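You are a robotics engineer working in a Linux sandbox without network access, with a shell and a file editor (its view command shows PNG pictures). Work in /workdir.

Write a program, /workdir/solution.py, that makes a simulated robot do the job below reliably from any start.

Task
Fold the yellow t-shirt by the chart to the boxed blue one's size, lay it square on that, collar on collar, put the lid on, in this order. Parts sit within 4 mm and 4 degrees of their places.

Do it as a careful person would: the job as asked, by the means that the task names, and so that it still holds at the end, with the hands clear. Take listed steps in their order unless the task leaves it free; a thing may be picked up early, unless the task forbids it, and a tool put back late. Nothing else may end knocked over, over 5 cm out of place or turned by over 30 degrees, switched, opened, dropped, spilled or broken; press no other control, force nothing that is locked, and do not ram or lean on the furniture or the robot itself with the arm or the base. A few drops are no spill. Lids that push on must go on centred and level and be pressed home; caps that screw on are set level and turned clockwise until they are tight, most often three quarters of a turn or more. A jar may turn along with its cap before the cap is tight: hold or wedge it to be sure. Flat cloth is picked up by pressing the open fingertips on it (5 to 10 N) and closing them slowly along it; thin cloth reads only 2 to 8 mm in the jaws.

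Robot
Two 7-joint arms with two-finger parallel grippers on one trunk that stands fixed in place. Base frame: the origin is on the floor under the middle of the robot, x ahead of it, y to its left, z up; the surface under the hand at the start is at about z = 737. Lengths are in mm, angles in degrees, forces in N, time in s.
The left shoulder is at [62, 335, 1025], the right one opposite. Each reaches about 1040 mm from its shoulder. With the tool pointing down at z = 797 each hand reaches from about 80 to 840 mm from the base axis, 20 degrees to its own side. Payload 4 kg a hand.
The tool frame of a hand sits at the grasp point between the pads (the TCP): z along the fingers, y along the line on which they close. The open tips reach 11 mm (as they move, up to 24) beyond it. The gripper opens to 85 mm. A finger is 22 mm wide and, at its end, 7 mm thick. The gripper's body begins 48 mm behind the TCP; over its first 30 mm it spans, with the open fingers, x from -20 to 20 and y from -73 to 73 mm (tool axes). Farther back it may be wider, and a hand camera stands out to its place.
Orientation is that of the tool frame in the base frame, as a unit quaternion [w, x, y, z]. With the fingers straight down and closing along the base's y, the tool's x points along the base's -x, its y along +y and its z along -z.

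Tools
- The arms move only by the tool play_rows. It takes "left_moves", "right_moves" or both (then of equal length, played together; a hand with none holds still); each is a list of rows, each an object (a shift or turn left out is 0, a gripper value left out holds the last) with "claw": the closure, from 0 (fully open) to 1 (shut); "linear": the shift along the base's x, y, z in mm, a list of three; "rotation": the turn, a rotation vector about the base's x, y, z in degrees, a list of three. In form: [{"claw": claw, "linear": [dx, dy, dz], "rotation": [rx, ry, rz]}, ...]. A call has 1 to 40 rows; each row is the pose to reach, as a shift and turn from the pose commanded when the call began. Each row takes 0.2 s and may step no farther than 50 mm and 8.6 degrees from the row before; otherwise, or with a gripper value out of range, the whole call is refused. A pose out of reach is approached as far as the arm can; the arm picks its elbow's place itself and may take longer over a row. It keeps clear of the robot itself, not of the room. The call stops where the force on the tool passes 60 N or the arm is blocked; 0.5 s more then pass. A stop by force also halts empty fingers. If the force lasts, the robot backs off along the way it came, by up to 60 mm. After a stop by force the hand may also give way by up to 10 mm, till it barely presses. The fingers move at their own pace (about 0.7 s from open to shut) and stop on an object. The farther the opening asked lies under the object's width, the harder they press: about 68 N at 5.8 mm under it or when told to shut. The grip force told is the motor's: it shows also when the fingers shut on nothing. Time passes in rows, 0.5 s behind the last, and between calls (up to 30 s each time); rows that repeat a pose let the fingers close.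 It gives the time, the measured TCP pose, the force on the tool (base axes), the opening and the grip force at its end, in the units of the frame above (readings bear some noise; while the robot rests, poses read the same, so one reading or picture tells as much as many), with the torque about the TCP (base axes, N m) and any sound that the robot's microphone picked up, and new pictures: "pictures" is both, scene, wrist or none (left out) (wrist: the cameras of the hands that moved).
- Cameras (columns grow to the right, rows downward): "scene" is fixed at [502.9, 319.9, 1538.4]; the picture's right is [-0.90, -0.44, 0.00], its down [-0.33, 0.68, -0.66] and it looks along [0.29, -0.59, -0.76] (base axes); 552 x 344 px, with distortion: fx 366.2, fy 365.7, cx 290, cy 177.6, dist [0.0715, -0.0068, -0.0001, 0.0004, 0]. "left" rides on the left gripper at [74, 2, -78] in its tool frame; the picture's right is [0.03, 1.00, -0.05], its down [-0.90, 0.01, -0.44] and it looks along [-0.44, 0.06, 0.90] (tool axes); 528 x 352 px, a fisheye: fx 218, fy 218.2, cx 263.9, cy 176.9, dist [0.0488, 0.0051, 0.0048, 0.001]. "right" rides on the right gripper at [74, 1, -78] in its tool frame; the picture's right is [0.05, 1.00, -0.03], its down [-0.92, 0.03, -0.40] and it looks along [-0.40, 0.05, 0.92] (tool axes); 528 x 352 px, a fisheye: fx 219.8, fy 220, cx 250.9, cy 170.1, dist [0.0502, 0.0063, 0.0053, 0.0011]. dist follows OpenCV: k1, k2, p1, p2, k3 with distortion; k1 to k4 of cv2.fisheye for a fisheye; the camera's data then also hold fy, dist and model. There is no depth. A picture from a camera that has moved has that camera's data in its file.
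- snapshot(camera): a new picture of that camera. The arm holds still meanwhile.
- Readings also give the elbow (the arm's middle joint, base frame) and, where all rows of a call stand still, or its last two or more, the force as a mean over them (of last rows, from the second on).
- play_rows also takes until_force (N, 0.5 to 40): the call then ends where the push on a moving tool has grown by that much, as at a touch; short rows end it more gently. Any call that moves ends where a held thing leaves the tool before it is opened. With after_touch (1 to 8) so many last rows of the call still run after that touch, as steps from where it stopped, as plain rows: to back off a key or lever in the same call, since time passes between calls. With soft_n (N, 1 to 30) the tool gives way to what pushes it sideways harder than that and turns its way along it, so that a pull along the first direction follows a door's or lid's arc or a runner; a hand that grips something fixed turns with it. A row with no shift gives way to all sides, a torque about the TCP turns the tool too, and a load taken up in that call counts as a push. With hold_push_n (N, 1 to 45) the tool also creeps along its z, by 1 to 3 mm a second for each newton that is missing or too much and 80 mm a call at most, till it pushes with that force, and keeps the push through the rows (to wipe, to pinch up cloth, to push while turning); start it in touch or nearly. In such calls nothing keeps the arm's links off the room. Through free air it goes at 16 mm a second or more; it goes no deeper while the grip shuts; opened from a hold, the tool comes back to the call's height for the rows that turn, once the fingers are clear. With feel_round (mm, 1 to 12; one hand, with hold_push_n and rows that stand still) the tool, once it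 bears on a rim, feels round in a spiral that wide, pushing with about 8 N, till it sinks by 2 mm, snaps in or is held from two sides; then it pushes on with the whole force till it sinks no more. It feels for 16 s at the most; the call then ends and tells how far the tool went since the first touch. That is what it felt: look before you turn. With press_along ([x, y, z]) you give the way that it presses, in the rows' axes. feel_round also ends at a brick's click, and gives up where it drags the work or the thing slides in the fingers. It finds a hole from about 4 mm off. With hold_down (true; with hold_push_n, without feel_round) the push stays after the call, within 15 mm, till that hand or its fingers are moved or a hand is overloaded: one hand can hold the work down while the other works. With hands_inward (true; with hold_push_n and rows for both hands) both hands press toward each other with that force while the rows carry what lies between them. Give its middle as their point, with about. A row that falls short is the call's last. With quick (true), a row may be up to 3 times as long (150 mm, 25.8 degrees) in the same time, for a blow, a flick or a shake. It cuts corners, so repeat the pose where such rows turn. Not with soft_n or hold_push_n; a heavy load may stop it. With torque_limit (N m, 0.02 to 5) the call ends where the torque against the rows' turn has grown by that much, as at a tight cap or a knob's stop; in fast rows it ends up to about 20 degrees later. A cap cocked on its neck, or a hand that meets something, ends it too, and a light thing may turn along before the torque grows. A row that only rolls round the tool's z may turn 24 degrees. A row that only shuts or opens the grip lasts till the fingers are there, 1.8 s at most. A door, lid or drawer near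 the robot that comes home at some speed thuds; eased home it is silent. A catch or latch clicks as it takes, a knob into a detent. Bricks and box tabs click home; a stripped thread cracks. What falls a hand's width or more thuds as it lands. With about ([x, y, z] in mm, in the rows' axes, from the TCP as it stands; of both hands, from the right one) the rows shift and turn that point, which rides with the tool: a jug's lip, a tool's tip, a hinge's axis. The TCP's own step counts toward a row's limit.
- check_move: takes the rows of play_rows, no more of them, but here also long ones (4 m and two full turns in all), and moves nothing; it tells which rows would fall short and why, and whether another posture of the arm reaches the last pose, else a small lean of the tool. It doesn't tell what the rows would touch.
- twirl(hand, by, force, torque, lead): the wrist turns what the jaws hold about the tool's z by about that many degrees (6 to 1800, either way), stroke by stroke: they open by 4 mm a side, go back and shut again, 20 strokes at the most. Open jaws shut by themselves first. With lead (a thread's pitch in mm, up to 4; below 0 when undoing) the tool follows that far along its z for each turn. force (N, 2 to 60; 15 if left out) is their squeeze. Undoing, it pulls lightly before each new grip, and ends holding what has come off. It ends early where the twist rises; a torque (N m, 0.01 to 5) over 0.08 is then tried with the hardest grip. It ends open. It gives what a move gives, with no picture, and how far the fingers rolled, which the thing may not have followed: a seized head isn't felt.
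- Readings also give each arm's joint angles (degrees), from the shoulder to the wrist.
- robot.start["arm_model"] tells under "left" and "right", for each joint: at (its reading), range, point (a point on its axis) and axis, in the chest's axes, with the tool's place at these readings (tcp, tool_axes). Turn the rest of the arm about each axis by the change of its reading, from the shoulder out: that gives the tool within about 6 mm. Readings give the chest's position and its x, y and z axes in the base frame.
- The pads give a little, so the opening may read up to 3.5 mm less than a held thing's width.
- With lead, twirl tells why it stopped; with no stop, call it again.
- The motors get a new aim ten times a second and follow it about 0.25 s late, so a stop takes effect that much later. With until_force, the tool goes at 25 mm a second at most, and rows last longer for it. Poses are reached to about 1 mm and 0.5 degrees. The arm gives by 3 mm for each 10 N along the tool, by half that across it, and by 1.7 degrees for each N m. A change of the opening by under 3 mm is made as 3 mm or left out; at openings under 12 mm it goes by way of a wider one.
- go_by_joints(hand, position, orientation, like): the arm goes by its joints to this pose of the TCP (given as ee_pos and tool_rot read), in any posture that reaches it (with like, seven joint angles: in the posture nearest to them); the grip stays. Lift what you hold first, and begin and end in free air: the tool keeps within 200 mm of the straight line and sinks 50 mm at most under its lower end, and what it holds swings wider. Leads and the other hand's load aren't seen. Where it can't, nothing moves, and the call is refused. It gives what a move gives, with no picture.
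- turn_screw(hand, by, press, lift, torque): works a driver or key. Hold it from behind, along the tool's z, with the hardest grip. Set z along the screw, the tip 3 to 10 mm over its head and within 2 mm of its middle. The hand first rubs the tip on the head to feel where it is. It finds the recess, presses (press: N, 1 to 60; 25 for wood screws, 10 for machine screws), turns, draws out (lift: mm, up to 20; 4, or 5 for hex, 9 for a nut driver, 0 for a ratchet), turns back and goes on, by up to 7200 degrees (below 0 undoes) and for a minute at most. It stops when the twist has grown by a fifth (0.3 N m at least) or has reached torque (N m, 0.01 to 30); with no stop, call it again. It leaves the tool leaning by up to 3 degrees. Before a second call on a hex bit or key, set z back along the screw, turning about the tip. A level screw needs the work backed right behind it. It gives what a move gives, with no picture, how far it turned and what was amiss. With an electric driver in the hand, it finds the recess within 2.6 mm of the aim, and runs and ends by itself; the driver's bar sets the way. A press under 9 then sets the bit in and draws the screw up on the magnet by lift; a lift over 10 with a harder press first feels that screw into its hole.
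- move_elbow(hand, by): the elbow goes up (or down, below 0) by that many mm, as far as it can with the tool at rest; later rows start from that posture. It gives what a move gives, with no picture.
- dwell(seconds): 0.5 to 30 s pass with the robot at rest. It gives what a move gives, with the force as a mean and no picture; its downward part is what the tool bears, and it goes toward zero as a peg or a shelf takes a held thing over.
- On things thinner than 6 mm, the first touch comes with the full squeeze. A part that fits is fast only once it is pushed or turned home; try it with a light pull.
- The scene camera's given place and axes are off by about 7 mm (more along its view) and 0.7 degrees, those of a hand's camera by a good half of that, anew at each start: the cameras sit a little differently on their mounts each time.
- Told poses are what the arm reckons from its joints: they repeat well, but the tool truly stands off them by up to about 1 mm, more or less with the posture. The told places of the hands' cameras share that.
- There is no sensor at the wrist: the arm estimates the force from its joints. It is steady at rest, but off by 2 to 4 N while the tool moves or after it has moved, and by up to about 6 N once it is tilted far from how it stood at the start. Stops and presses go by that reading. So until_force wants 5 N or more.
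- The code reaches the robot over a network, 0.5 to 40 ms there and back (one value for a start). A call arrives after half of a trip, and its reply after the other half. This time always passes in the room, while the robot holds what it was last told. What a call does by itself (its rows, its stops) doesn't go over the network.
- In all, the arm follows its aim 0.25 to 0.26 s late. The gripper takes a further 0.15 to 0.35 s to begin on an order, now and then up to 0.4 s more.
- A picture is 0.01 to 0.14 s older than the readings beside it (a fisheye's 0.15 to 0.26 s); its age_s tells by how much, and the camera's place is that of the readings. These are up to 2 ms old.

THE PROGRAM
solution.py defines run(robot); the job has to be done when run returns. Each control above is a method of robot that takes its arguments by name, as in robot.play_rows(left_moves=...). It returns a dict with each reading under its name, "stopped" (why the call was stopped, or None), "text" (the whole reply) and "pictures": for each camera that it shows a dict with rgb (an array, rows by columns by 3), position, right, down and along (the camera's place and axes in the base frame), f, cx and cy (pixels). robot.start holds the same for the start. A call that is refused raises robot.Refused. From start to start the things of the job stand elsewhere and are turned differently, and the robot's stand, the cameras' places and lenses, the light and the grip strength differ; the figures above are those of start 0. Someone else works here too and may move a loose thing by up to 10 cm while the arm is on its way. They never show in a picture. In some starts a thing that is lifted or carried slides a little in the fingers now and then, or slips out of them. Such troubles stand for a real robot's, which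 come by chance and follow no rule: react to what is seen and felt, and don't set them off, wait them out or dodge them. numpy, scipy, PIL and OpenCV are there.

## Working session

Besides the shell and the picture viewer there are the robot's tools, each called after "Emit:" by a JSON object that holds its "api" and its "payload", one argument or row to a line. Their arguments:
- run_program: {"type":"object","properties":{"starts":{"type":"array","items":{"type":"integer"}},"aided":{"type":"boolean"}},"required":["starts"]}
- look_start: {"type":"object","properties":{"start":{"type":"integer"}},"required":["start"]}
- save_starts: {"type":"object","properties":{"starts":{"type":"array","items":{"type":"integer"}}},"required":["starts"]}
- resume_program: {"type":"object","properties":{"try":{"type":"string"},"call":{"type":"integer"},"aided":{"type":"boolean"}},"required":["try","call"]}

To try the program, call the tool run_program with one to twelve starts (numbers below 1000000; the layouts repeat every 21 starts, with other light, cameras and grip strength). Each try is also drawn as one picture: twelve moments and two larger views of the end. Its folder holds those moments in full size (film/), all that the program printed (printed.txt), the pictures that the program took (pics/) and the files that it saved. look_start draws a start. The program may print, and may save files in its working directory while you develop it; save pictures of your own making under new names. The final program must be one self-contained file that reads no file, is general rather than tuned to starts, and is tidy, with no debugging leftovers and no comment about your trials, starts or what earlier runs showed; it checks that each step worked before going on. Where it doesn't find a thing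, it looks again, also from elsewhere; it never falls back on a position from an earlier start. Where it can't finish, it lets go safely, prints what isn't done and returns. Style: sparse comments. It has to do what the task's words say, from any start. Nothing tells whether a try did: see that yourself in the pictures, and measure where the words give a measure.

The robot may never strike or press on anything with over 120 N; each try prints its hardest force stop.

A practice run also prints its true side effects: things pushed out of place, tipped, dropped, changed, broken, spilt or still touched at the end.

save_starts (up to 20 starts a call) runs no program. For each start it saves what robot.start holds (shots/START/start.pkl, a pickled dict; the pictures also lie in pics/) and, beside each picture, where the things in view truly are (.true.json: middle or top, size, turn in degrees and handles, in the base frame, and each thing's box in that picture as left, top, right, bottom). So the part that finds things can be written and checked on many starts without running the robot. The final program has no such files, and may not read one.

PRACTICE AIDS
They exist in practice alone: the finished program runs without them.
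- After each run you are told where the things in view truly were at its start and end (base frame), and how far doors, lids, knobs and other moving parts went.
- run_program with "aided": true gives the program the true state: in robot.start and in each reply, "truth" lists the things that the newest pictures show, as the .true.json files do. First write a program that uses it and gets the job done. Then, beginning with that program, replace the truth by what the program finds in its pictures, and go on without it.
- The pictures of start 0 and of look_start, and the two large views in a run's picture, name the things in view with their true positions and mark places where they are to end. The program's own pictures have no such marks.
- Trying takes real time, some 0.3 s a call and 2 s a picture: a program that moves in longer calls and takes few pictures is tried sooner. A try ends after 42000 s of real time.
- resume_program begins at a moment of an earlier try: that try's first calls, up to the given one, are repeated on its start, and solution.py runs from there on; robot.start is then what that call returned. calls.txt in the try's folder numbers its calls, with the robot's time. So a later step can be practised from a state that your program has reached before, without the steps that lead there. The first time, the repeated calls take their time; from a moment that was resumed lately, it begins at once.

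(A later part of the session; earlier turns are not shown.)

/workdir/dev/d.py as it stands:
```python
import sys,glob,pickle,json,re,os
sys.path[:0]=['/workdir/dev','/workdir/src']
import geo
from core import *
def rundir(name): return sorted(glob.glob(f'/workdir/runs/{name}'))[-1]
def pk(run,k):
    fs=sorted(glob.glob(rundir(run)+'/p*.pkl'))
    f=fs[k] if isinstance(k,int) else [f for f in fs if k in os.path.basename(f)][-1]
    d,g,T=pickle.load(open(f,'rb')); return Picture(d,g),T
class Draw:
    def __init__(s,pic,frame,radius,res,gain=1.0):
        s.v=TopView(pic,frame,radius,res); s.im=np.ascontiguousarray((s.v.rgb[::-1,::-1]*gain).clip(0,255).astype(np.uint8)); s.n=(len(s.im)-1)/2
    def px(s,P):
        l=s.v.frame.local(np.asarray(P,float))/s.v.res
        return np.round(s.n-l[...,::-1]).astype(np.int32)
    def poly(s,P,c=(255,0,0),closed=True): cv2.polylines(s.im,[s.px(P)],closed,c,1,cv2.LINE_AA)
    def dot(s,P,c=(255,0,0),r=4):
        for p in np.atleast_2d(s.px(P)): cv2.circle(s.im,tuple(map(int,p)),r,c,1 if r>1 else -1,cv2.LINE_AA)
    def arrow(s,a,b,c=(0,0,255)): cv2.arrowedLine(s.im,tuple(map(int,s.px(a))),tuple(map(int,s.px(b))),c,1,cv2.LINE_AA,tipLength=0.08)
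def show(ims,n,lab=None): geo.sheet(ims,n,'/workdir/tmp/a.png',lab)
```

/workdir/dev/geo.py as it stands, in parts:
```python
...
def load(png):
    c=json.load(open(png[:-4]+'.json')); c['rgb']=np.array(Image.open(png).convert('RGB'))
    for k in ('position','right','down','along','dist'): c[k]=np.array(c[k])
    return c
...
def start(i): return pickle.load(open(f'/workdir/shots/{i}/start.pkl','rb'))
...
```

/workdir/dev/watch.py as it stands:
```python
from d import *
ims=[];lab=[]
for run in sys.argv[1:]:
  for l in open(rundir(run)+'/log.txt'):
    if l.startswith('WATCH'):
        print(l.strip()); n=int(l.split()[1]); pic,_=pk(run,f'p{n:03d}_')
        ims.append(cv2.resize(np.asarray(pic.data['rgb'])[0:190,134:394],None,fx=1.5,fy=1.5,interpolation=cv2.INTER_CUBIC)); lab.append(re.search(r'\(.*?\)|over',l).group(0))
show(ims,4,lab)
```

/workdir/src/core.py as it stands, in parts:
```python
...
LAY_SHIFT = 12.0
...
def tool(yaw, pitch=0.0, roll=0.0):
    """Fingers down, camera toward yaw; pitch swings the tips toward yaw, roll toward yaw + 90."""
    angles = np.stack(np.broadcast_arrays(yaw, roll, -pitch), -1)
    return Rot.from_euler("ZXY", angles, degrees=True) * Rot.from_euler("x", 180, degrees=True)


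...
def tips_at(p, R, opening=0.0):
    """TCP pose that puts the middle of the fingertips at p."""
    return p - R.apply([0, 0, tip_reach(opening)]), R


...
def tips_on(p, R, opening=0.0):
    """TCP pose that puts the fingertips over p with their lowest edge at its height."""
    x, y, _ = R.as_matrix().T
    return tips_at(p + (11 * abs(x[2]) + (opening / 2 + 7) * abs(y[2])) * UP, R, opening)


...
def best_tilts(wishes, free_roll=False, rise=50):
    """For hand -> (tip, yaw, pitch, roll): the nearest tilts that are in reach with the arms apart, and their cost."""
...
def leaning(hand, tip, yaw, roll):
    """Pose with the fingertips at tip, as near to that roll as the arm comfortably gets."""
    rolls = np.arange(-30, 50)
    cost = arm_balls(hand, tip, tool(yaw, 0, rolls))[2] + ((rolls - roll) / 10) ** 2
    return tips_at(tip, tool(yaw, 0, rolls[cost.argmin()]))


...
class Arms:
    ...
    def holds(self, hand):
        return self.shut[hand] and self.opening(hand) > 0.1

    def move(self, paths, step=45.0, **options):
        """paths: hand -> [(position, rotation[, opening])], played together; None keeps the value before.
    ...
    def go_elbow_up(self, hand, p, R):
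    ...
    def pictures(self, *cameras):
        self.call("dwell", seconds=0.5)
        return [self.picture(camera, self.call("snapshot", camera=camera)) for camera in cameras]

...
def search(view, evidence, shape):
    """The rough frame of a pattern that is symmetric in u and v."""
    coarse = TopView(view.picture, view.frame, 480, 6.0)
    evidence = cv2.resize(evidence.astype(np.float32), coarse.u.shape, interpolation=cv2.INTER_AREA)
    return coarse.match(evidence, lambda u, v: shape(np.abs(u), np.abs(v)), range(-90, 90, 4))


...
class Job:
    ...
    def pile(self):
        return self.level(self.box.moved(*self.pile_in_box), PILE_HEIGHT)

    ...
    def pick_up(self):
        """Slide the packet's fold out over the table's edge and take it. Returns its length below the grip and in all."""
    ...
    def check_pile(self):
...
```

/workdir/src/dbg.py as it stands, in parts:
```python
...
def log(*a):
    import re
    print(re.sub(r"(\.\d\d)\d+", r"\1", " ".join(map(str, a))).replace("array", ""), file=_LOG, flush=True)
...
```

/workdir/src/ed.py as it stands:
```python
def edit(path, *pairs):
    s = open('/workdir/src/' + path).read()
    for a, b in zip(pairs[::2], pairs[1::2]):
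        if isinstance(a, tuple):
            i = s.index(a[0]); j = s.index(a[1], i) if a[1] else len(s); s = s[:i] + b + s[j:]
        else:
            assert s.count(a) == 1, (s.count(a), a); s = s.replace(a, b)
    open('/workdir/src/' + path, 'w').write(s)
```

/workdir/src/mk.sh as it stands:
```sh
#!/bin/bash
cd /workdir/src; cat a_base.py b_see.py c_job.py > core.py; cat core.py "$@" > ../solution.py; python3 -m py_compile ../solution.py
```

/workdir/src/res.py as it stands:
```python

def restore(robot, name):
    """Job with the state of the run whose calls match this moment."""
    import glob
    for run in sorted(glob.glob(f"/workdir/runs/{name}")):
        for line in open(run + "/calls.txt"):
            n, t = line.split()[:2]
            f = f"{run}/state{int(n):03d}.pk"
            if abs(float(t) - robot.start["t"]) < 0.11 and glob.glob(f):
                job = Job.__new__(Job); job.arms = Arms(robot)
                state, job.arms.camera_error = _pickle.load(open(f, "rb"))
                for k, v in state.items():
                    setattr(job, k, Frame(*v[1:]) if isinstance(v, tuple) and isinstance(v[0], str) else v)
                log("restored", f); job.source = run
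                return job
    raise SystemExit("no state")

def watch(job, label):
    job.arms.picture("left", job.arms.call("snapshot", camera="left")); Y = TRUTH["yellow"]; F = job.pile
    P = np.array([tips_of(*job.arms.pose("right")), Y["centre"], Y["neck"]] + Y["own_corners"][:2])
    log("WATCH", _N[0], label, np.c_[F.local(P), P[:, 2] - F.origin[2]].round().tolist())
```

```bash
cd /workdir && python3 dev/watch.py 020_start8
```

```text
WATCH 11 over [[144.0, 1.0, 181.0], [142.0, 3.0, 131.0], [170.0, 1.0, 50.0], [128.0, 22.0, 25.0], [109.0, -18.0, 20.0]]
WATCH 13 (170, 163.65) [[134.0, 1.0, 163.0], [132.0, 3.0, 111.0], [171.0, -0.0, 35.0], [129.0, 26.0, 5.0], [113.0, -17.0, 16.0]]
WATCH 15 (167, 128.65) [[132.0, 1.0, 129.0], [131.0, 3.0, 79.0], [168.0, -1.0, 0.0], [118.0, 29.0, -3.0], [112.0, -17.0, 12.0]]
WATCH 17 (125, 118.65) [[89.0, 1.0, 119.0], [101.0, 4.0, 72.0], [157.0, 1.0, 3.0], [118.0, 31.0, -2.0], [111.0, -17.0, 11.0]]
WATCH 19 (100, 112) [[64.0, 1.0, 112.0], [83.0, 4.0, 68.0], [147.0, 4.0, 6.0], [120.0, 31.0, 4.0], [111.0, -17.0, 7.0]]
WATCH 21 (75, 105) [[40.0, 1.0, 105.0], [62.0, 4.0, 63.0], [138.0, 8.0, 16.0], [124.0, 37.0, 11.0], [109.0, -11.0, -4.0]]
WATCH 23 (50, 80) [[14.0, 1.0, 80.0], [45.0, 4.0, 46.0], [128.0, 7.0, 23.0], [121.0, 40.0, 16.0], [108.0, -10.0, -2.0]]
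WATCH 25 (20, 48) [[-16.0, 1.0, 48.0], [23.0, 3.0, 28.0], [109.0, -3.0, 27.0], [109.0, 29.0, 20.0], [102.0, -8.0, 8.0]]
WATCH 27 (0, 26) [[-36.0, 1.0, 25.0], [6.0, 3.0, 18.0], [93.0, -1.0, 34.0], [93.0, 30.0, 21.0], [87.0, -4.0, 12.0]]
WATCH 29 (-5, 26) [[-40.0, 1.0, 26.0], [3.0, 4.0, 19.0], [91.0, -1.0, 30.0], [90.0, 31.0, 19.0], [84.0, -6.0, 12.0]]
WATCH 31 (-13, 28) [[-48.0, 0.0, 28.0], [-11.0, 2.0, 18.0], [77.0, -8.0, 28.0], [79.0, 24.0, 19.0], [70.0, -10.0, 12.0]]
WATCH 33 (-23, 32) [[-58.0, 1.0, 32.0], [-21.0, 0.0, 19.0], [67.0, -10.0, 27.0], [69.0, 21.0, 19.0], [60.0, -11.0, 12.0]]
WATCH 35 (-35, 45) [[-71.0, 1.0, 45.0], [-33.0, -0.0, 18.0], [54.0, -11.0, 26.0], [56.0, 21.0, 17.0], [47.0, -14.0, 12.0]]
WATCH 37 (-55, 80) [[-91.0, 1.0, 80.0], [-34.0, -0.0, 16.0], [54.0, -11.0, 26.0], [56.0, 21.0, 18.0], [47.0, -13.0, 12.0]]
WATCH 39 (-70, 130) [[-105.0, 1.0, 130.0], [-34.0, -0.0, 16.0], [54.0, -11.0, 26.0], [56.0, 21.0, 18.0], [47.0, -13.0, 12.0]]
```

View /workdir/tmp/a.png

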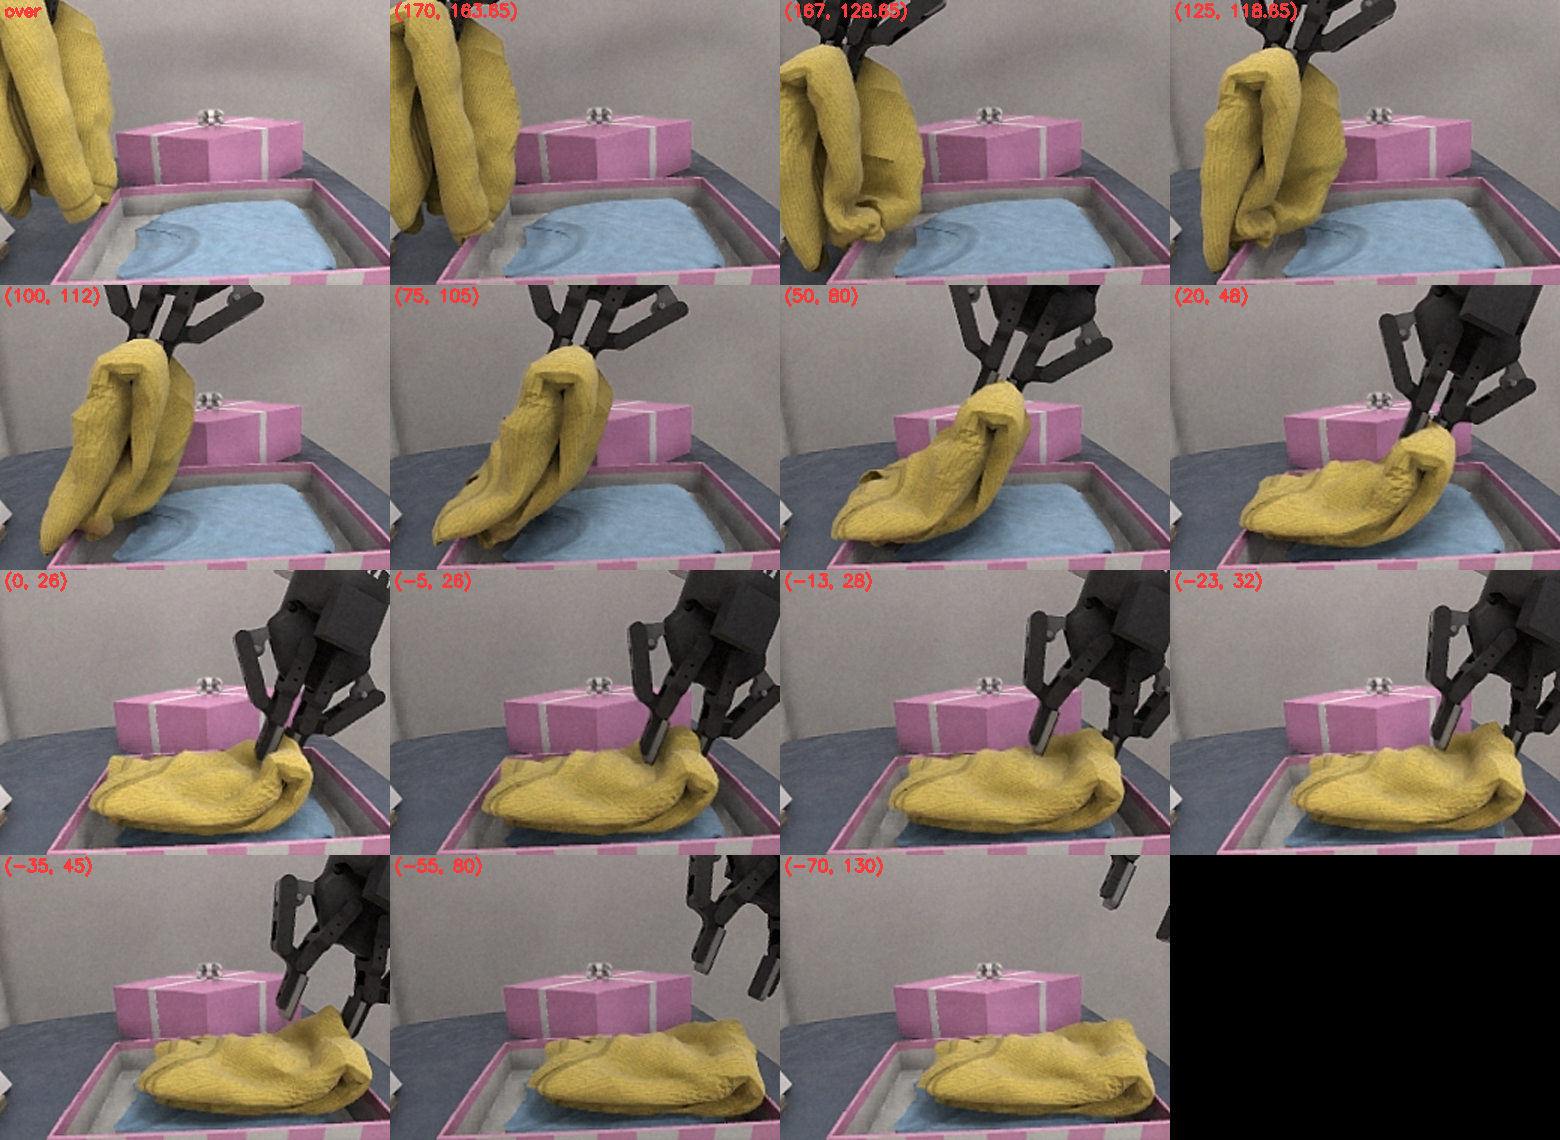

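```bash
cd /workdir/src && cat > t4.py <<'EOF'

def clamp(self, grip):
    def pose(u, v, height, roll):
        return tips_at(grip(u, v, height), tool(grip.yaw + 90, 0, -roll))

    way_in = [pose(-42, -60, 130, 30), pose(-47, 0, 70, 55), pose(-42, 0, 8, 76), pose(0, 0, 0, 76)]
    self.arms.move({"right": [pose(0, -60, 200, 0)]})
    self.arms.go_elbow_up("right", *way_in[0])
    if not self.arms.move({"right": way_in[1:]}):
        self.arms.move({"right": [(*pose(0, 0, 3 * k, 76), 85 - 85 * k / 4) for k in (1, 2, 3, 4, 4)]})
    self.arms.move({"right": [pose(5, 0, 60, 76), pose(25, 0, 130, 65), pose(48, -30, 185, 40), pose(48, -60, 215, 0)]}, step=30)
    return self.arms.holds("right")
Job.clamp = clamp

def run(robot):
    job = self = restore(robot, "019_start*"); arms = job.arms
    free, length = job.pick_up()
    def pose(u, height, roll=25):
        return leaning("right", self.pile(length / 2 - free + LAY_SHIFT + u, 0, height), self.pile.yaw - 90, roll)
    arms.pictures("right")
    halfway = (self.arms.aim["right"][0] + pose(180, free + 58, 0)[0]) / 2
    arms.move({"right": [(halfway, tool((self.packet.yaw + self.pile.yaw) / 2)), pose(180, free + 58, 0)], "left": [(None, None), (self.pile(20, 400, 200), tool(self.pile.yaw - 90, 30))]})
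    arms.move({"left": [tips_at(self.pile(40, 200, 35), tool(self.pile.yaw - 90, 90))]})
    arms.pictures("right")
    watch(job, "over")
    for u, h, r in [(180, free + 4, 0), (125, free - 6, 10), (75, 105, 20), (50, 80, 30), (20, 48, 40), (0, 26, 40)]:
        arms.move({"right": [pose(u, h, r)]}, step=25); watch(job, (u, h))
    p, R = arms.aim["right"]
    for back in (0, 20, 70):
        arms.move({"right": [(p - R.apply([0, 0, back]), R, 30)]}, step=20); watch(job, (back,))
    R = tool(self.pile.yaw, *best_tilts({"right": (self.pile(-60, 0, 20), self.pile.yaw, 0, 0)})[0]["right"])
    for u, h, o in [(-60, 80, 50), (-60, 14, 50), (-60, 70, 50)]:
        arms.move({"right": [(*tips_on(self.pile(u, 0, h), R, o), o)]}, step=25); watch(job, (u, h))
    job.check_pile()
EOF
./mk.sh dbg.py res.py t4.py
cat > ../dev/watch.py <<'EOF'
from d import *
ims=[];lab=[]
for run in sys.argv[1:]:
  for l in open(rundir(run)+'/log.txt'):
    if l.startswith('RESULT') or ('stop=' in l and 'stop=None' not in l): print(l.strip()[:200])
    if l.startswith('WATCH'):
        print(l.strip()); n=int(l.split()[1]); pic,_=pk(run,f'p{n:03d}_')
        ims.append(cv2.resize(np.asarray(pic.data['rgb'])[0:176,144:384],(390,286),interpolation=cv2.INTER_CUBIC)); lab.append(re.search(r'\(.*?\)|over',l).group(0))
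  fs=sorted(glob.glob(rundir(run)+'/p*_right.pkl'))
  for f in fs:
    d,g,T=pickle.load(open(f,'rb'))
    if 0.5<g[2]<15 or f==fs[-1]: ims.append(np.asarray(d['rgb'])[0:286,69:459]); lab.append(run)
show(ims,4,lab)
EOF
```

```text
(no output)
```

Emit:
{"api": "resume_program", "payload": {
  "try": "019_start8",
  "call": 85,
  "aided": true
}}

```text
start 8: the program crashed; ended at 270 s after 64 calls; force stops 0; side effects: none; picture: runs/021_start8/film.png
truly, at the start (base frame, mm): yellow baby t-shirt middle [706.0, 47.0, 733.0], its own corners (two of the hem, then the upper outer ends) [[510.0, -66.0, 733.0], [540.0, 201.0, 735.0], [817.0, 245.0, 734.0], [769.0, -171.0, 734.0]], the middle of its top edge [865.0, 29.0, 732.0], 100% lying open; white bow lid middle [624.0, -597.0, 783.0], turned -52.0 degrees; folded blue baby t-shirt middle [663.0, -306.0, 747.0]; baby gift box middle [665.0, -305.0, 751.0], turned -98.0 degrees
truly, at the end (base frame, mm): yellow baby t-shirt middle [587.0, -65.0, 741.0], its own corners (two of the hem, then the upper outer ends) [[675.0, -129.0, 734.0], [688.0, -41.0, 740.0], [582.0, -87.0, 744.0], [597.0, -25.0, 745.0]], the middle of its top edge [667.0, -80.0, 732.0], 27% lying open; white bow lid middle [624.0, -597.0, 783.0], turned -52.0 degrees; baby gift box middle [665.0, -305.0, 751.0], turned -98.0 degrees; folded blue baby t-shirt middle [663.0, -306.0, 747.0]
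Traceback (most recent call last):
  File "solution.py", line 1158, in run
    free, length = job.pick_up()
                   ~~~~~~~~~~~^^
  File "solution.py", line 1112, in w
    try: r = fn(*a, **k)
             ~~^^^^^^^^^
  File "solution.py", line 948, in pick_up
    raise Trouble("the folded t-shirt could not be taken up")
<run_path>.Trouble: the folded t-shirt could not be taken up
```

```bash
cd /workdir && python3 dev/watch.py 021_start8
```

```text
#23 [63s t=185.4] clamp:1150 stop=a hand fell short
#24 [69s t=186.6] clamp:1152 stop=stopped in row 4 (right hand): the arm was blocked (hand on something outside); the commanded pose is now the measured one
#31 [80s t=202.5] clamp:1150 stop=a hand fell short
#32 [86s t=203.7] clamp:1152 stop=stopped in row 3 (right hand): the arm was blocked (hand on something outside); the commanded pose is now the measured one
#39 [97s t=219.1] clamp:1150 stop=a hand fell short
#40 [103s t=220.2] clamp:1152 stop=stopped in row 3 (right hand): the arm was blocked (hand on something outside); the commanded pose is now the measured one
#47 [113s t=235.4] clamp:1150 stop=a hand fell short
#48 [119s t=236.6] clamp:1152 stop=stopped in row 4 (right hand): the arm was blocked (hand on something outside); the commanded pose is now the measured one
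#55 [131s t=252.1] clamp:1150 stop=a hand fell short
#56 [137s t=253.2] clamp:1152 stop=stopped in row 3 (right hand): the arm was blocked (hand on something outside); the commanded pose is now the measured one
#63 [150s t=268.4] clamp:1150 stop=a hand fell short
#64 [155s t=269.5] clamp:1152 stop=stopped in row 3 (right hand): the arm was blocked (hand on something outside); the commanded pose is now the measured one
```

View /workdir/tmp/a.png

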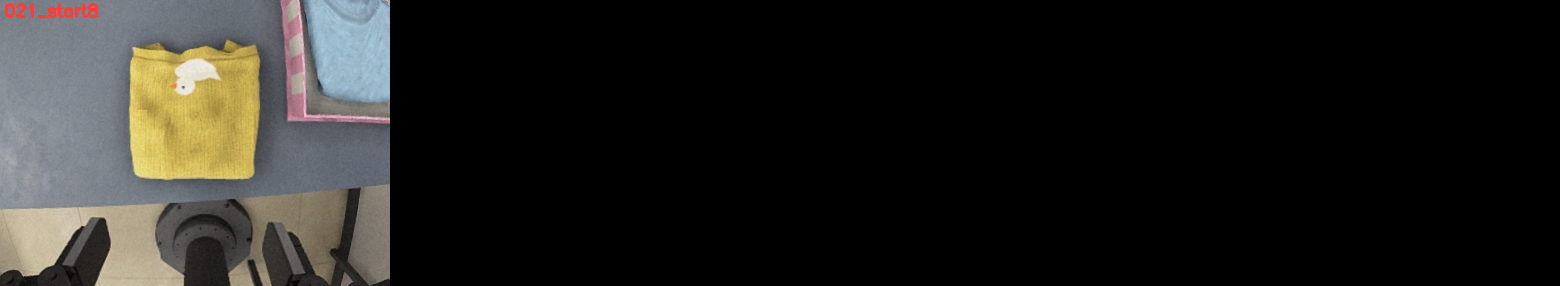

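```bash
cd /workdir && head -1 runs/021_start8/log.txt; cd src; python3 - <<'EOF'
from ed import edit
edit('res.py','''and glob.glob(f):
''','''and glob.glob(f):
                g = glob.glob(f"{run}/p{int(n):03d}_right.pkl")
                if g and np.linalg.norm(_pickle.load(open(g[0], "rb"))[1][0] - robot.start["right_ee_pos"]) > 3: continue
''')
EOF
./mk.sh dbg.py res.py t4.py
```

```text
restored /workdir/runs/019_start11/state087.pk
```

Emit:
{"api": "resume_program", "payload": {
  "try": "019_start8",
  "call": 85,
  "aided": true
}}

```text
start 8: the program ran to its end; ended at 193 s after 43 calls; force stops 0; side effects: none; picture: runs/022_start8/film.png
truly, at the start (base frame, mm): yellow baby t-shirt middle [706.0, 47.0, 733.0], its own corners (two of the hem, then the upper outer ends) [[510.0, -66.0, 733.0], [540.0, 201.0, 735.0], [817.0, 245.0, 734.0], [769.0, -171.0, 734.0]], the middle of its top edge [865.0, 29.0, 732.0], 100% lying open; white bow lid middle [624.0, -597.0, 783.0], turned -52.0 degrees; folded blue baby t-shirt middle [663.0, -306.0, 747.0]; baby gift box middle [665.0, -305.0, 751.0], turned -98.0 degrees
truly, at the end (base frame, mm): yellow baby t-shirt middle [666.0, -305.0, 772.0], its own corners (two of the hem, then the upper outer ends) [[753.0, -278.0, 778.0], [752.0, -348.0, 766.0], [673.0, -279.0, 774.0], [660.0, -351.0, 772.0]], the middle of its top edge [756.0, -323.0, 787.0], 25% lying open; white bow lid middle [624.0, -597.0, 783.0], turned -52.0 degrees; folded blue baby t-shirt middle [663.0, -306.0, 747.0]; baby gift box middle [665.0, -305.0, 751.0], turned -98.0 degrees
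```

```bash
cd /workdir && head -1 runs/022_start8/log.txt && python3 dev/watch.py 022_start8
```

```text
restored /workdir/runs/019_start8/state085.pk
#12 [165s t=168.6] run:1166 stop=a hand fell short
WATCH 15 over [[144.0, 1.0, 185.0], [142.0, 2.0, 133.0], [185.0, -0.0, 55.0], [127.0, 26.0, 27.0], [114.0, -22.0, 24.0]]
WATCH 17 (180, 129.05) [[144.0, 1.0, 130.0], [138.0, 1.0, 80.0], [180.0, -1.0, -1.0], [118.0, 39.0, 0.0], [111.0, -20.0, 13.0]]
WATCH 19 (125, 119.05) [[89.0, 0.0, 119.0], [100.0, 1.0, 72.0], [157.0, 1.0, 1.0], [118.0, 40.0, 5.0], [111.0, -23.0, 8.0]]
WATCH 21 (75, 105) [[39.0, 0.0, 106.0], [62.0, 0.0, 64.0], [141.0, -2.0, 17.0], [124.0, 42.0, 12.0], [110.0, -25.0, -3.0]]
WATCH 23 (50, 80) [[15.0, 1.0, 81.0], [44.0, 1.0, 45.0], [129.0, -9.0, 13.0], [119.0, 40.0, 18.0], [110.0, -28.0, -5.0]]
WATCH 25 (20, 48) [[-16.0, -0.0, 48.0], [24.0, 1.0, 27.0], [116.0, -6.0, 29.0], [103.0, 38.0, 19.0], [107.0, -28.0, 0.0]]
WATCH 27 (0, 26) [[-36.0, -0.0, 26.0], [8.0, 0.0, 18.0], [95.0, -4.0, 36.0], [87.0, 38.0, 21.0], [95.0, -26.0, 10.0]]
WATCH 29 (0,) [[-36.0, -0.0, 26.0], [8.0, 0.0, 17.0], [99.0, -4.0, 31.0], [89.0, 39.0, 21.0], [98.0, -30.0, 9.0]]
WATCH 31 (20,) [[-45.0, 0.0, 44.0], [7.0, 1.0, 17.0], [99.0, -4.0, 31.0], [89.0, 39.0, 21.0], [98.0, -30.0, 9.0]]
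WATCH 33 (70,) [[-67.0, 0.0, 89.0], [6.0, 1.0, 16.0], [98.0, -4.0, 31.0], [89.0, 39.0, 21.0], [98.0, -30.0, 9.0]]
WATCH 35 (-60, 80) [[-59.0, 0.0, 78.0], [6.0, 1.0, 16.0], [98.0, -4.0, 31.0], [89.0, 39.0, 21.0], [98.0, -30.0, 9.0]]
WATCH 37 (-60, 14) [[-60.0, 0.0, 12.0], [5.0, 1.0, 14.0], [97.0, -4.0, 31.0], [89.0, 40.0, 21.0], [97.0, -29.0, 9.0]]
WATCH 39 (-60, 70) [[-60.0, 1.0, 68.0], [6.0, 1.0, 15.0], [98.0, -4.0, 30.0], [89.0, 40.0, 21.0], [98.0, -29.0, 9.0]]
RESULT [14.7 -2.3] -1.78 [170.2 138.5] [159.8 152.4]
```

View /workdir/tmp/a.png

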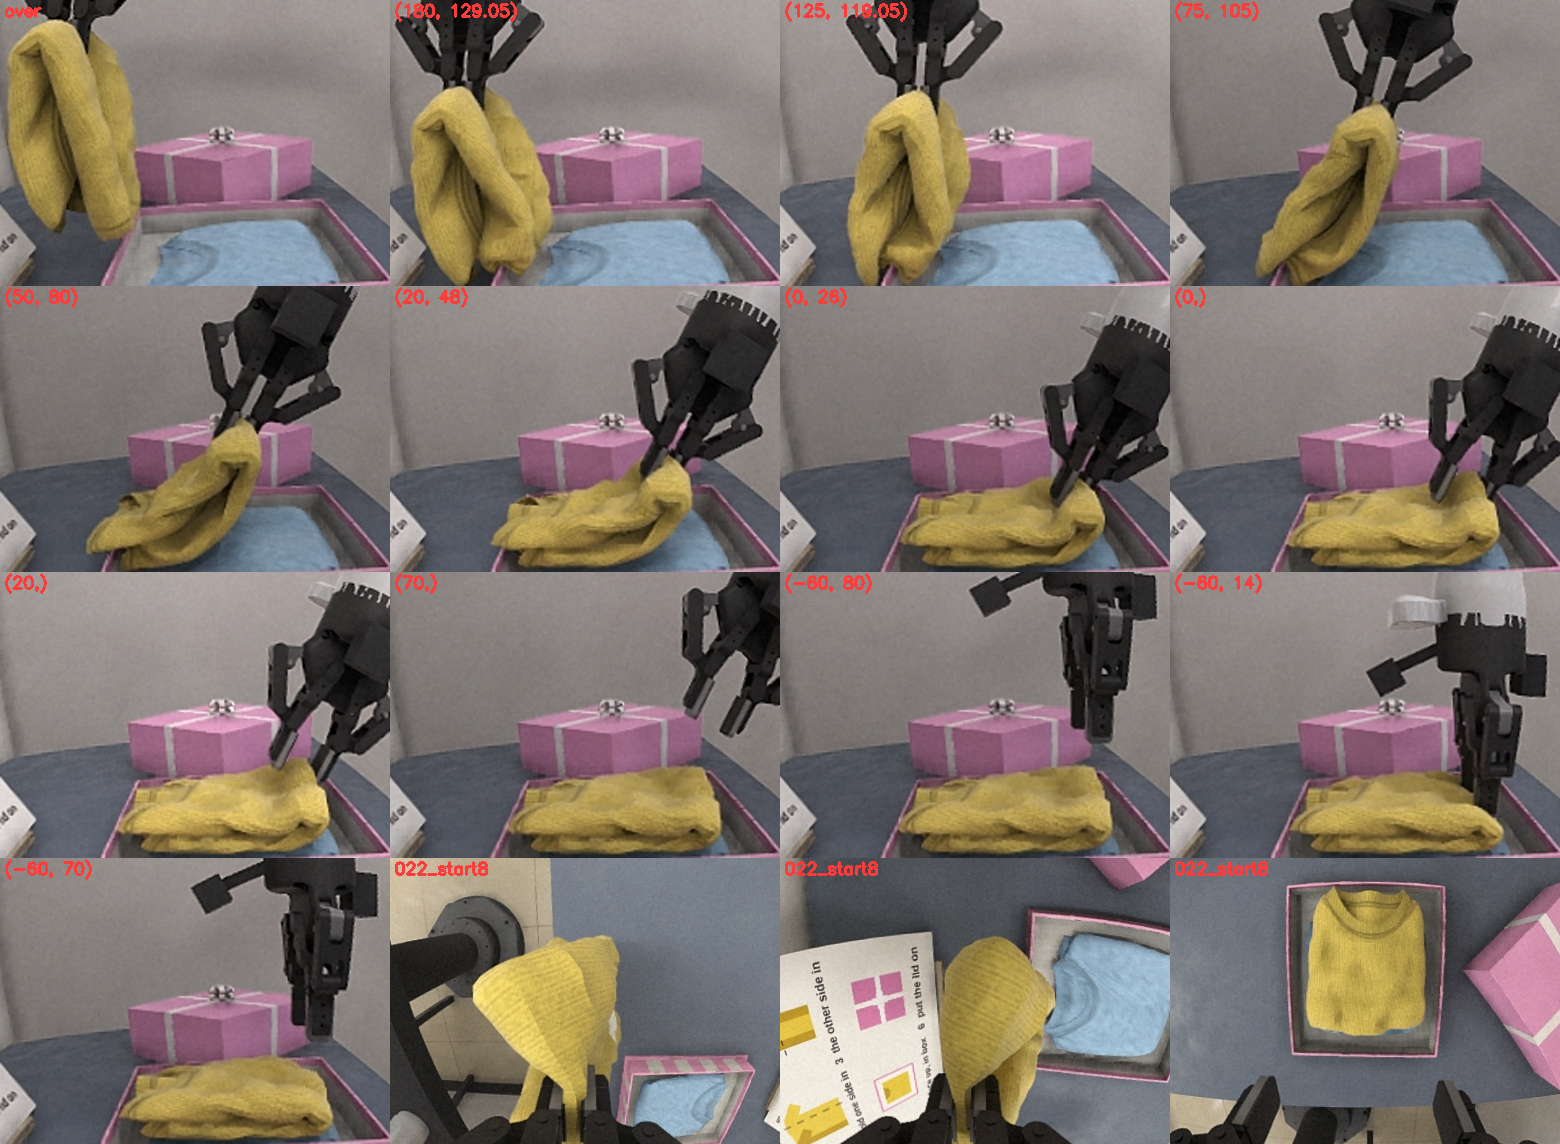

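```bash
cd /workdir && cat > dev/ev.py <<'EOF'
from d import *
for run in sorted(glob.glob(f'/workdir/runs/{sys.argv[1]}'),key=lambda r:int(r.split('start')[-1])):
    last={}
    for f in sorted(glob.glob(run+'/p*.pkl')):
        d,g,T=pickle.load(open(f,'rb'))
        for k in ('white','baby'):
            if k in T:
                c=np.array(T[k]['centre'])
                if k in last and np.linalg.norm(c-last[k])>4 and not (g and 30<g[2]<50): print(run.split('/')[-1],os.path.basename(f),k,last[k],'->',c,T[k]['yaw'],T[k]['tilt'])
                last[k]=c
EOF
python3 dev/ev.py '019_*'; grep -A70 ">>> put_lid_on" runs/019_start6/log.txt | grep -v "snap\|^       left" | cut -c1-180 | head -60;  echo; grep -A90 ">>> grip_lid" runs/019_start2/log.txt | grep -v "snap\|^       left" | cut -c1-180 | head -70
```

```text
019_start0 p101_right.pkl baby [ 661. -269.  757.] -> [ 656. -269.  757.] -94.0 0
019_start0 p122_right.pkl white [ 657. -269.  880.] -> [ 658. -269.  793.] -94.0 0
019_start2 p162_right.pkl white [ 753. -285.  873.] -> [ 751. -285.  791.] -72.0 0
019_start3 p125_right.pkl white [ 418. -563.  881.] -> [ 417. -563.  789.] -113.0 0
019_start4 p132_right.pkl white [ 750. -182.  890.] -> [ 751. -182.  802.] -94.0 0
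019_start5 p132_right.pkl white [ 680. -298.  876.] -> [ 680. -297.  784.] -106.0 0
019_start6 p147_right.pkl white [ 670. -517.  793.] -> [ 603. -531.  793.] -77.0 0
019_start6 p175_right.pkl white [ 682. -263.  888.] -> [ 683. -262.  797.] -93.0 0
019_start7 p135_right.pkl white [ 397. -583.  887.] -> [ 397. -582.  801.] -126.0 0
019_start9 p162_right.pkl white [ 627. -373.  893.] -> [ 628. -374.  804.] -89.0 0
019_start10 p140_right.pkl white [ 648. -235.  878.] -> [ 648. -236.  790.] -89.0 0
019_start11 p135_right.pkl white [ 438. -544.  885.] -> [ 437. -544.  792.] -131.0 0
#134 >>> put_lid_on
#135 [873s t=229.2] withdraw:585 stop=None
       right [ 558.2 -312.7  932.6] F [-0.1, 0.8, -1.1] o 84.9 0.0 q [-19  32 -32  91  21  57 -22]
#136 [874s t=230.1] travel:591 stop=None
       right [ 607.7 -255.1  907.5] F [0.7, 0.2, -0.3] o 84.9 0.1 q [ -8  40 -29  82  23  59 -28]
#138 === find_box -> F([ 681.9 -260.7  783.6], -2.5)
#138 === fit_ribbon -> F([ 671.1 -514.2  817.6], 13.9)
#138 === find_lid -> F([ 671.1 -514.2  817.6], 13.9)
#139 [876s t=232.5] withdraw:585 stop=None
       right [ 557.1 -311.5  932.7] F [-0.1, 1.6, -0.5] o 84.9 0.0 q [-19  32 -33  92  21  57 -22]
#140 [877s t=234.0] travel:591 stop=None
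       right [ 598.1 -530.4  942.2] F [0.3, 1.6, -1.3] o 84.9 0.0 q [-41  42 -37  72  22  68  19]
#142 === fit_ribbon -> F([ 670.4 -516.2  817.6], 13.7)
#142 === find_lid -> F([ 670.4 -516.2  817.6], 13.7)
LID [  -0.3 -255.7] 16.22
#142 >>> grip_lid
#143 [879s t=236.1] grip_lid:992 stop=None
       right [ 668.6 -516.4  940.3] F [0.3, 0.4, 0.4] o 70.8 0.0 q [-34  49 -35  58  23  72  19]
#144 [882s t=241.2] grip_lid:993 stop=stopped in row 3 (right hand): the force on the tool changed by as much as was asked; the commanded pose now lies on the row's line, as far al
       right [ 668.9 -516.8  837.7] F [0.2, 0.6, 0.1] o 70.8 0.2 q [-34  55 -33  67  26  58  16]
#145 [883s t=242.0] grip_lid:996 stop=None
       right [ 666.1 -516.2  845.5] F [0.0, 0.3, -1.0] o 70.8 0.0 q [-34  54 -32  68  26  58  16]
#147 === fit_ribbon -> None
#147 === grip_lid -> None
#148 [884s t=243.8] put_lid_on:1048 stop=None
       right [ 666.3 -516.5  845.7] F [-0.1, 0.0, -0.9] o 70.8 0.0 q [-34  54 -32  68  26  58  16]
#149 [885s t=244.8] put_lid_on:1050 stop=None
       right [ 666.6 -516.7  905.4] F [0.5, -0.5, -1.1] o 70.8 0.1 q [-34  50 -33  63  24  66  18]
#150 [886s t=246.1] withdraw:585 stop=None
       right [ 618.6 -552.3  932.5] F [-0.3, 1.2, 0.1] o 70.8 0.0 q [-41  45 -35  69  22  66  22]
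#151 [886s t=247.3] travel:591 stop=None
       right [ 592.8 -533.2  941.7] F [0.5, 0.2, -0.1] o 85.2 0.1 q [-41  42 -36  73  22  67  20]
#153 === fit_ribbon -> F([ 603.8 -529.8  817.6], 13.6)
#153 === find_lid -> F([ 603.8 -529.8  817.6], 13.6)
#154 [889s t=250.2] travel:591 stop=None
       right [ 529.5 -545.3  941.6] F [-0.1, 0.3, -1.2] o 85.2 0.0 q [-49  35 -37  85  20  62  23]
#156 === fit_ribbon -> F([ 603.2 -530.1  817.6], 13.6)
#156 === find_lid -> F([ 603.2 -530.1  817.6], 13.6)
LID [ -66.9 -272.5] 16.12
#157 [892s t=254.0] travel:591 stop=None
       right [ 606.3 -256.4  908.3] F [1.0, -0.2, -1.2] o 85.2 0.1 q [ -9  39 -29  82  23  59 -28]
#159 === find_box -> F([ 681.8 -260.7  783.6], -2.6)
#159 >>> grip_lid
#160 [894s t=257.8] grip_lid:992 stop=None
       right [ 600.3 -530.1  941.1] F [0.2, 0.2, -1.4] o 70.5 0.1 q [-42  41 -36  75  21  64  20]
#161 [897s t=262.8] grip_lid:993 stop=stopped in row 3 (right hand): the force on the tool changed by as much as was asked; the commanded pose now lies on the row's line, as far al
       right [ 600.2 -529.4  838.1] F [0.9, 0.3, 0.5] o 70.5 0.0 q [-41  48 -33  82  26  50  17]
#162 [898s t=264.3] grip_lid:996 stop=None
       right [ 599.7 -531.6  845.7] F [1.4, 0.7, -0.7] o 70.5 0.0 q [-41  48 -33  82  25  51  17]
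#164 === fit_ribbon -> F([ 606.7 -529.7  820.4], 13.6)
#165 [901s t=267.6] grip_lid:1002 stop=None
       right [ 599.8 -531.8  845.8] F [0.2, 1.3, 1.5] o 39.9 58.2 q [-41  48 -33  82  25  51  17]
#165 === grip_lid -> F([ 606.7 -529.7  820.4], 13.6)
#166 [904s t=271.1] move_lid:1010 stop=None
       right [ 677.7 -261.5  941. ] F [-0.1, 0.1, -2.3] o 39.9 59.2 q [ -6  44 -26  66  22  67 -23]
#168 === fit_ribbon -> F([ 685.2 -262.   915.6], -2.6)
inhand [0.  0.7] -0.00
#169 [910s t=276.9] move_lid:1010 stop=stopped in row 5 (right hand): the force on the tool changed by as much as was asked; the commanded pose now lies on the row's line, as far a

#130 >>> grip_lid
#131 [885s t=220.0] grip_lid:992 stop=None
       right [ 700.3 -568.4  932. ] F [0.4, 1.3, 1.9] o 70.8 0.1 q [-35  58 -41  44  31  79  17]
#132 [888s t=224.9] grip_lid:993 stop=stopped in row 3 (right hand): the force on the tool changed by as much as was asked; the commanded pose now lies on the row's line, as far al
       right [ 700.1 -568.4  833.2] F [-1.5, 2.0, 2.7] o 70.8 0.0 q [-37  63 -40  53  34  66  14]
#133 [888s t=225.6] grip_lid:996 stop=None
       right [ 700.6 -568.3  841.7] F [-1.0, 0.3, 0.4] o 70.8 0.1 q [-36  62 -40  52  34  67  14]
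#135 === fit_ribbon -> F([ 704.  -568.2  815.5], 8.9)
#136 [891s t=228.6] grip_lid:1002 stop=None
       right [ 700.5 -568.5  841.6] F [0.5, 0.7, 1.1] o 42.0 35.3 q [-37  62 -40  52  34  67  14]
#136 === grip_lid -> F([ 704.  -568.2  815.5], 8.9)
#137 [892s t=230.0] move_lid:1010 stop=stopped in row 5 (right hand): the held thing left the tool; the commanded pose is now the measured one
   TEXT ['stopped in row 5 (right hand): the held thing left the tool; the commanded pose is now the measured one']
       right [ 702.7 -560.   931.4] F [0.9, 1.3, 2.2] o 23.2 1.8 q [-34  57 -40  45  31  78  16]
#139 === fit_ribbon -> None
#140 [894s t=232.6] put_lid_on:1048 stop=None
       right [ 703.  -559.7  931.8] F [2.0, 1.6, 1.7] o 70.5 0.1 q [-34  57 -40  45  31  78  16]
#141 [894s t=233.5] put_lid_on:1050 stop=None
       right [ 702.5 -559.7  991.3] F [-0.5, 0.8, 0.0] o 70.5 0.0 q [-32  56 -40  36  29  87  19]
#142 [895s t=234.9] travel:591 stop=None
       right [ 645.8 -575.1 1013.3] F [0.7, -0.1, 1.9] o 85.2 0.1 q [-42  46 -43  54  26  78  19]
#144 === fit_ribbon -> F([ 702.1 -566.8  808.5], 9.6)
#144 === find_lid -> F([ 702.1 -566.8  808.5], 9.6)
LID [-135.2 -254.4] -8.19
#145 [897s t=238.1] travel:591 stop=None
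       right [ 699.2 -306.6  979.3] F [0.1, 1.5, 1.2] o 85.2 0.0 q [-18  47 -42  60  30  72   0]
#147 === find_box -> F([ 752.9 -283.   774.5], 17.9)
#147 >>> grip_lid
#148 [900s t=241.8] grip_lid:992 stop=None
       right [ 699.7 -566.2  932.2] F [1.4, 0.9, 1.0] o 70.5 0.0 q [-35  58 -41  44  31  79  18]
#149 [902s t=246.8] grip_lid:993 stop=stopped in row 3 (right hand): the force on the tool changed by as much as was asked; the commanded pose now lies on the row's line, as far al
       right [ 699.2 -565.9  833.2] F [0.4, 0.7, 2.2] o 70.5 0.4 q [-36  62 -38  54  32  66  16]
#150 [903s t=248.3] grip_lid:996 stop=None
       right [ 698.5 -568.1  840.1] F [0.3, 0.0, 0.8] o 70.5 0.0 q [-36  62 -38  53  32  67  16]
#152 === fit_ribbon -> F([ 702.7 -567.3  815.5], 9.6)
#153 [906s t=251.1] grip_lid:1002 stop=None
       right [ 698.8 -568.8  840.5] F [-0.5, 0.0, 1.8] o 42.0 35.2 q [-36  62 -38  53  32  67  16]
#153 === grip_lid -> F([ 702.7 -567.3  815.5], 9.6)
#154 [909s t=255.2] move_lid:1010 stop=None
       right [ 749.9 -285.2  931.4] F [-0.5, 0.5, -0.2] o 41.5 35.0 q [ -9  58 -38  42  31  79   2]
#156 === fit_ribbon -> F([ 755.7 -284.1  906.5], 21.6)
inhand [-1.7  1.4] -3.75
#157 [925s t=260.7] move_lid:1010 stop=stopped in row 5 (right hand): the force on the tool changed by as much as was asked; the commanded pose now lies on the row's line, as far a
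       right [ 747.6 -285.1  849.8] F [1.2, 1.3, 1.5] o 41.5 35.8 q [-10  61 -35  52  32  67  -4]
SEAT 16.5 81.97
#158 [928s t=262.8] put_lid_on:1048 stop=None
       right [ 747.7 -284.   849.8] F [-1.2, 0.8, 1.6] o 70.0 0.0 q [-10  61 -35  52  32  67  -4]
#159 [929s t=263.7] put_lid_on:1050 stop=None
       right [ 747.4 -283.   908.8] F [1.1, -0.1, 1.4] o 70.0 0.0 q [ -8  58 -35  46  30  75  -2]
#160 [929s t=264.8] travel:591 stop=None
       right [ 694.1 -308.2 1012.5] F [0.3, 1.8, -0.2] o 85.2 0.0 q [-17  44 -41  57  27  76   1]
#162 === fit_ribbon -> F([ 750.8 -285.   808.5], 18.2)
#162 === find_lid -> F([ 750.8 -285.   808.5], 18.2)
LID [-2.7 -1.2] 0.26
#162 === put_lid_on -> None
#163 [932s t=267.9] travel:591 stop=None
       right [ 429.4 -368.9  993.6] F [0.4, 0.3, 2.3] o 85.2 0.2 q [-40  16 -42 103  12  65  -6]
```

```bash
cd /workdir && grep -B22 -A5 "^#49 " runs/019_start1/log.txt | grep -v snap | cut -c1-420; echo; grep -B8 -A14 "^#58 " runs/019_start10/log.txt | grep -v snap | cut -c1-330
```

```text
#41 === fit_shirt -> (F([542.9 -10.9 744.6], -13.6), 0.96)
gaps [9.6 0.4 2.2 4.  0.1 1.7]
#41 === spread -> <<run_path>.Cloth object at 0x7fcdc9758d60>
side {'left': ([257.3, 175.1]), 'right': ([ 34.8, 105.4])} {'left': ([24.,  0.]), 'right': ([28.,  0.])} {'left': ([32.,  8.]), 'right': ([24., 16.])} {'left': ([44., 40.]), 'right': ([ 0., 16.])} 0.84 0.22 1.03
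side {'right': ([257.3, 175.1]), 'left': ([ 34.8, 105.4])} {'left': ([-16.,   0.]), 'right': ([56.,  0.])} {'left': ([ 4., -8.]), 'right': ([24., 16.])} {'left': ([-8.,  8.]), 'right': ([24., 24.])} 54.40 0.42 1.13
#42 [93s t=73.7] come_down:753 stop=None
       left [830.8 123.1 823.8] F [-1.1, 0.7, 0.0] o 45.9 0.0 q [17 63  5 47 -5 46  1]
       right [597.5 107.1 824.8] F [1.4, 1.6, 0.7] o 45.9 0.0 q [ 55  56  11  66  22  48 -77]
#45 === has_moved -> False
#45 === has_moved -> False
#46 [101s t=77.8] come_down:757 stop=None
       left [832.1 122.9 767.1] F [-1.8, 0.6, 4.9] o 46.4 0.6 q [17 67  5 49 -5 40  1]
       right [597.9 108.1 768.2] F [-1.0, -0.1, 5.9] o 46.4 0.5 q [ 56  61  12  67  22  43 -80]
#47 [123s t=79.9] pinch:788 stop=None
       left [825.9 100.6 769.6] F [-1.1, 0.5, 3.7] o 2.7 24.0 q [19 67  6 48 -5 40 -1]
       right [592.   86.  770.4] F [-0.7, 0.2, 6.9] o 3.5 6.0 q [ 56  58  13  73  22  38 -80]
#48 [135s t=81.1] fold_side:847 stop=None
       left [832.2 132.6 776.3] F [-1.4, 0.0, -0.4] o 2.7 23.6 q [16 66  4 49 -5 41  2]
       right [598.  116.1 776.8] F [0.6, 0.8, 1.6] o 3.2 6.0 q [ 56  61  12  65  21  44 -78]
#49 [206s t=87.2] turn_over:805 stop=a hand fell short
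   TEXT ['left hand out of reach, approached as far as the arm can: row 7 (row 7: the arm would meet the other arm; short by 20.0 mm and 5.0 degrees)', 'right hand out of reach, approached as far as the arm can: row 7 (row 7: the arm would meet the other arm; short by 4.0 mm and 2.0 degrees)']
       left [794.4  -4.5 846.2] F [-0.2, 0.8, -0.5] o 2.7 23.5 q [ 16  72 -54  53  92  64 -53]
       right [591.7  71.1 794.3] F [-0.5, -0.4, 2.0] o 3.2 5.3 q [ 36  50  -5  84  19  24 -71]
#50 [229s t=89.2] turn_over:809 stop=None
       left [833.5 132.3 770. ] F [-1.7, 1.5, 1.1] o 2.7 24.0 q [ -3  80 -66  47  78  58 -30]

       left [430.4 369.  993.7] F [-0.5, -0.8, -0.5] o 85.2 0.1 q [  7  12  16 104  -4  65  11]
       right [ 608.3  120.8 1045.6] F [0.1, -1.0, 0.1] o 85.2 0.1 q [ 33  51 -38  38  42  83 -58]
#57 === fit_shirt -> (F([517.  146.5 736.3], -2.0), 0.96)
gaps [5.9 0.5 2.2]
#57 === spread -> <<run_path>.Cloth object at 0x7fa33b782a50>
side {'left': ([258. , 175.6]), 'right': ([ 34.9, 105.7])} {'left': ([20.,  0.]), 'right': ([32.,  0.])} {'left': ([ 20., -16.]), 'right': ([ 32., -16.])} {'left': ([ 20., -32.]), 'right': ([ 32., -32.])} 1.40 0.0 0.0
side {'right': ([258. , 175.6]), 'left': ([ 34.9, 105.7])} {'left': ([4., 0.]), 'right': ([12.,  0.])} {'left': ([  8., -16.]), 'right': ([20., 16.])} {'left': ([  8., -40.]), 'right': ([24., 24.])} 0.1 0.02 2.32
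#58 [172s t=93.4] come_down:753 stop=stopped in row 14 (left hand): the arm was blocked (arm near the other arm); the commanded pose is now the measured one
   TEXT ['stopped in row 14 (left hand): the arm was blocked (arm near the other arm); the commanded pose is now the measured one']
       left [760.1 -61.3 814.8] F [-0.8, -0.6, 0.1] o 46.4 0.2 q [ 33  71   0  28  12  63 -35]
       right [535.8  17.  815. ] F [-0.7, -1.5, 1.1] o 46.4 0.0 q [  35   46  -21  101   76   40 -113]
#58 >>> spread
#59 [174s t=95.5] withdraw:585 stop=None
       left [715.1  12.7 921.2] F [0.6, -0.5, 1.0] o 46.4 0.1 q [ 29  51  -1  53  12  58 -32]
       right [495.6 -61.8 922. ] F [0.1, -0.2, 1.0] o 46.4 0.1 q [ 25  26 -27 112  64  40 -99]
#60 [175s t=98.2] travel:591 stop=None
       left [428.5 369.2 991.7] F [1.6, -1.0, -0.4] o 85.2 0.1 q [ -8  12  -2 104   0  64   6]
       right [ 608.1  122.  1043.8] F [0.6, -1.3, 0.6] o 85.2 0.0 q [ 33  51 -37  38  40  82 -58]
#62 === fit_shirt -> (F([517.4 147.5 736.3], -2.2), 0.96)
gaps [6.3 1.2 1.7]
#62 === spread -> <<run_path>.Cloth object at 0x7fa33b782850>
side {'left': ([257.4, 172.2]), 'right': ([ 34.8, 102.5])} {'left': ([20.,  0.]), 'right': ([32.,  0.])} {'left': ([ 20., -16.]), 'right': ([ 32., -16.])} {'left': ([ 20., -32.]), 'right': ([ 32., -32.])} 1.31 0.0 0.0
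side {'right': ([257.4, 172.2]), 'left': ([ 34.8, 102.5])} {'left': ([4., 0.]), 'right': ([12.,  0.])} {'left': ([  8., -16.]), 'right': ([20., 16.])} {'left': ([  8., -40.]), 'right': ([24., 24.])} 0.1 0.02 2.32
#63 [180s t=104.3] come_down:753 stop=None
       left [759.8 -57.9 815.5] F [-0.4, 0.0, -0.2] o 46.4 0.1 q [ 32  71  -2  29  13  63 -35]
```

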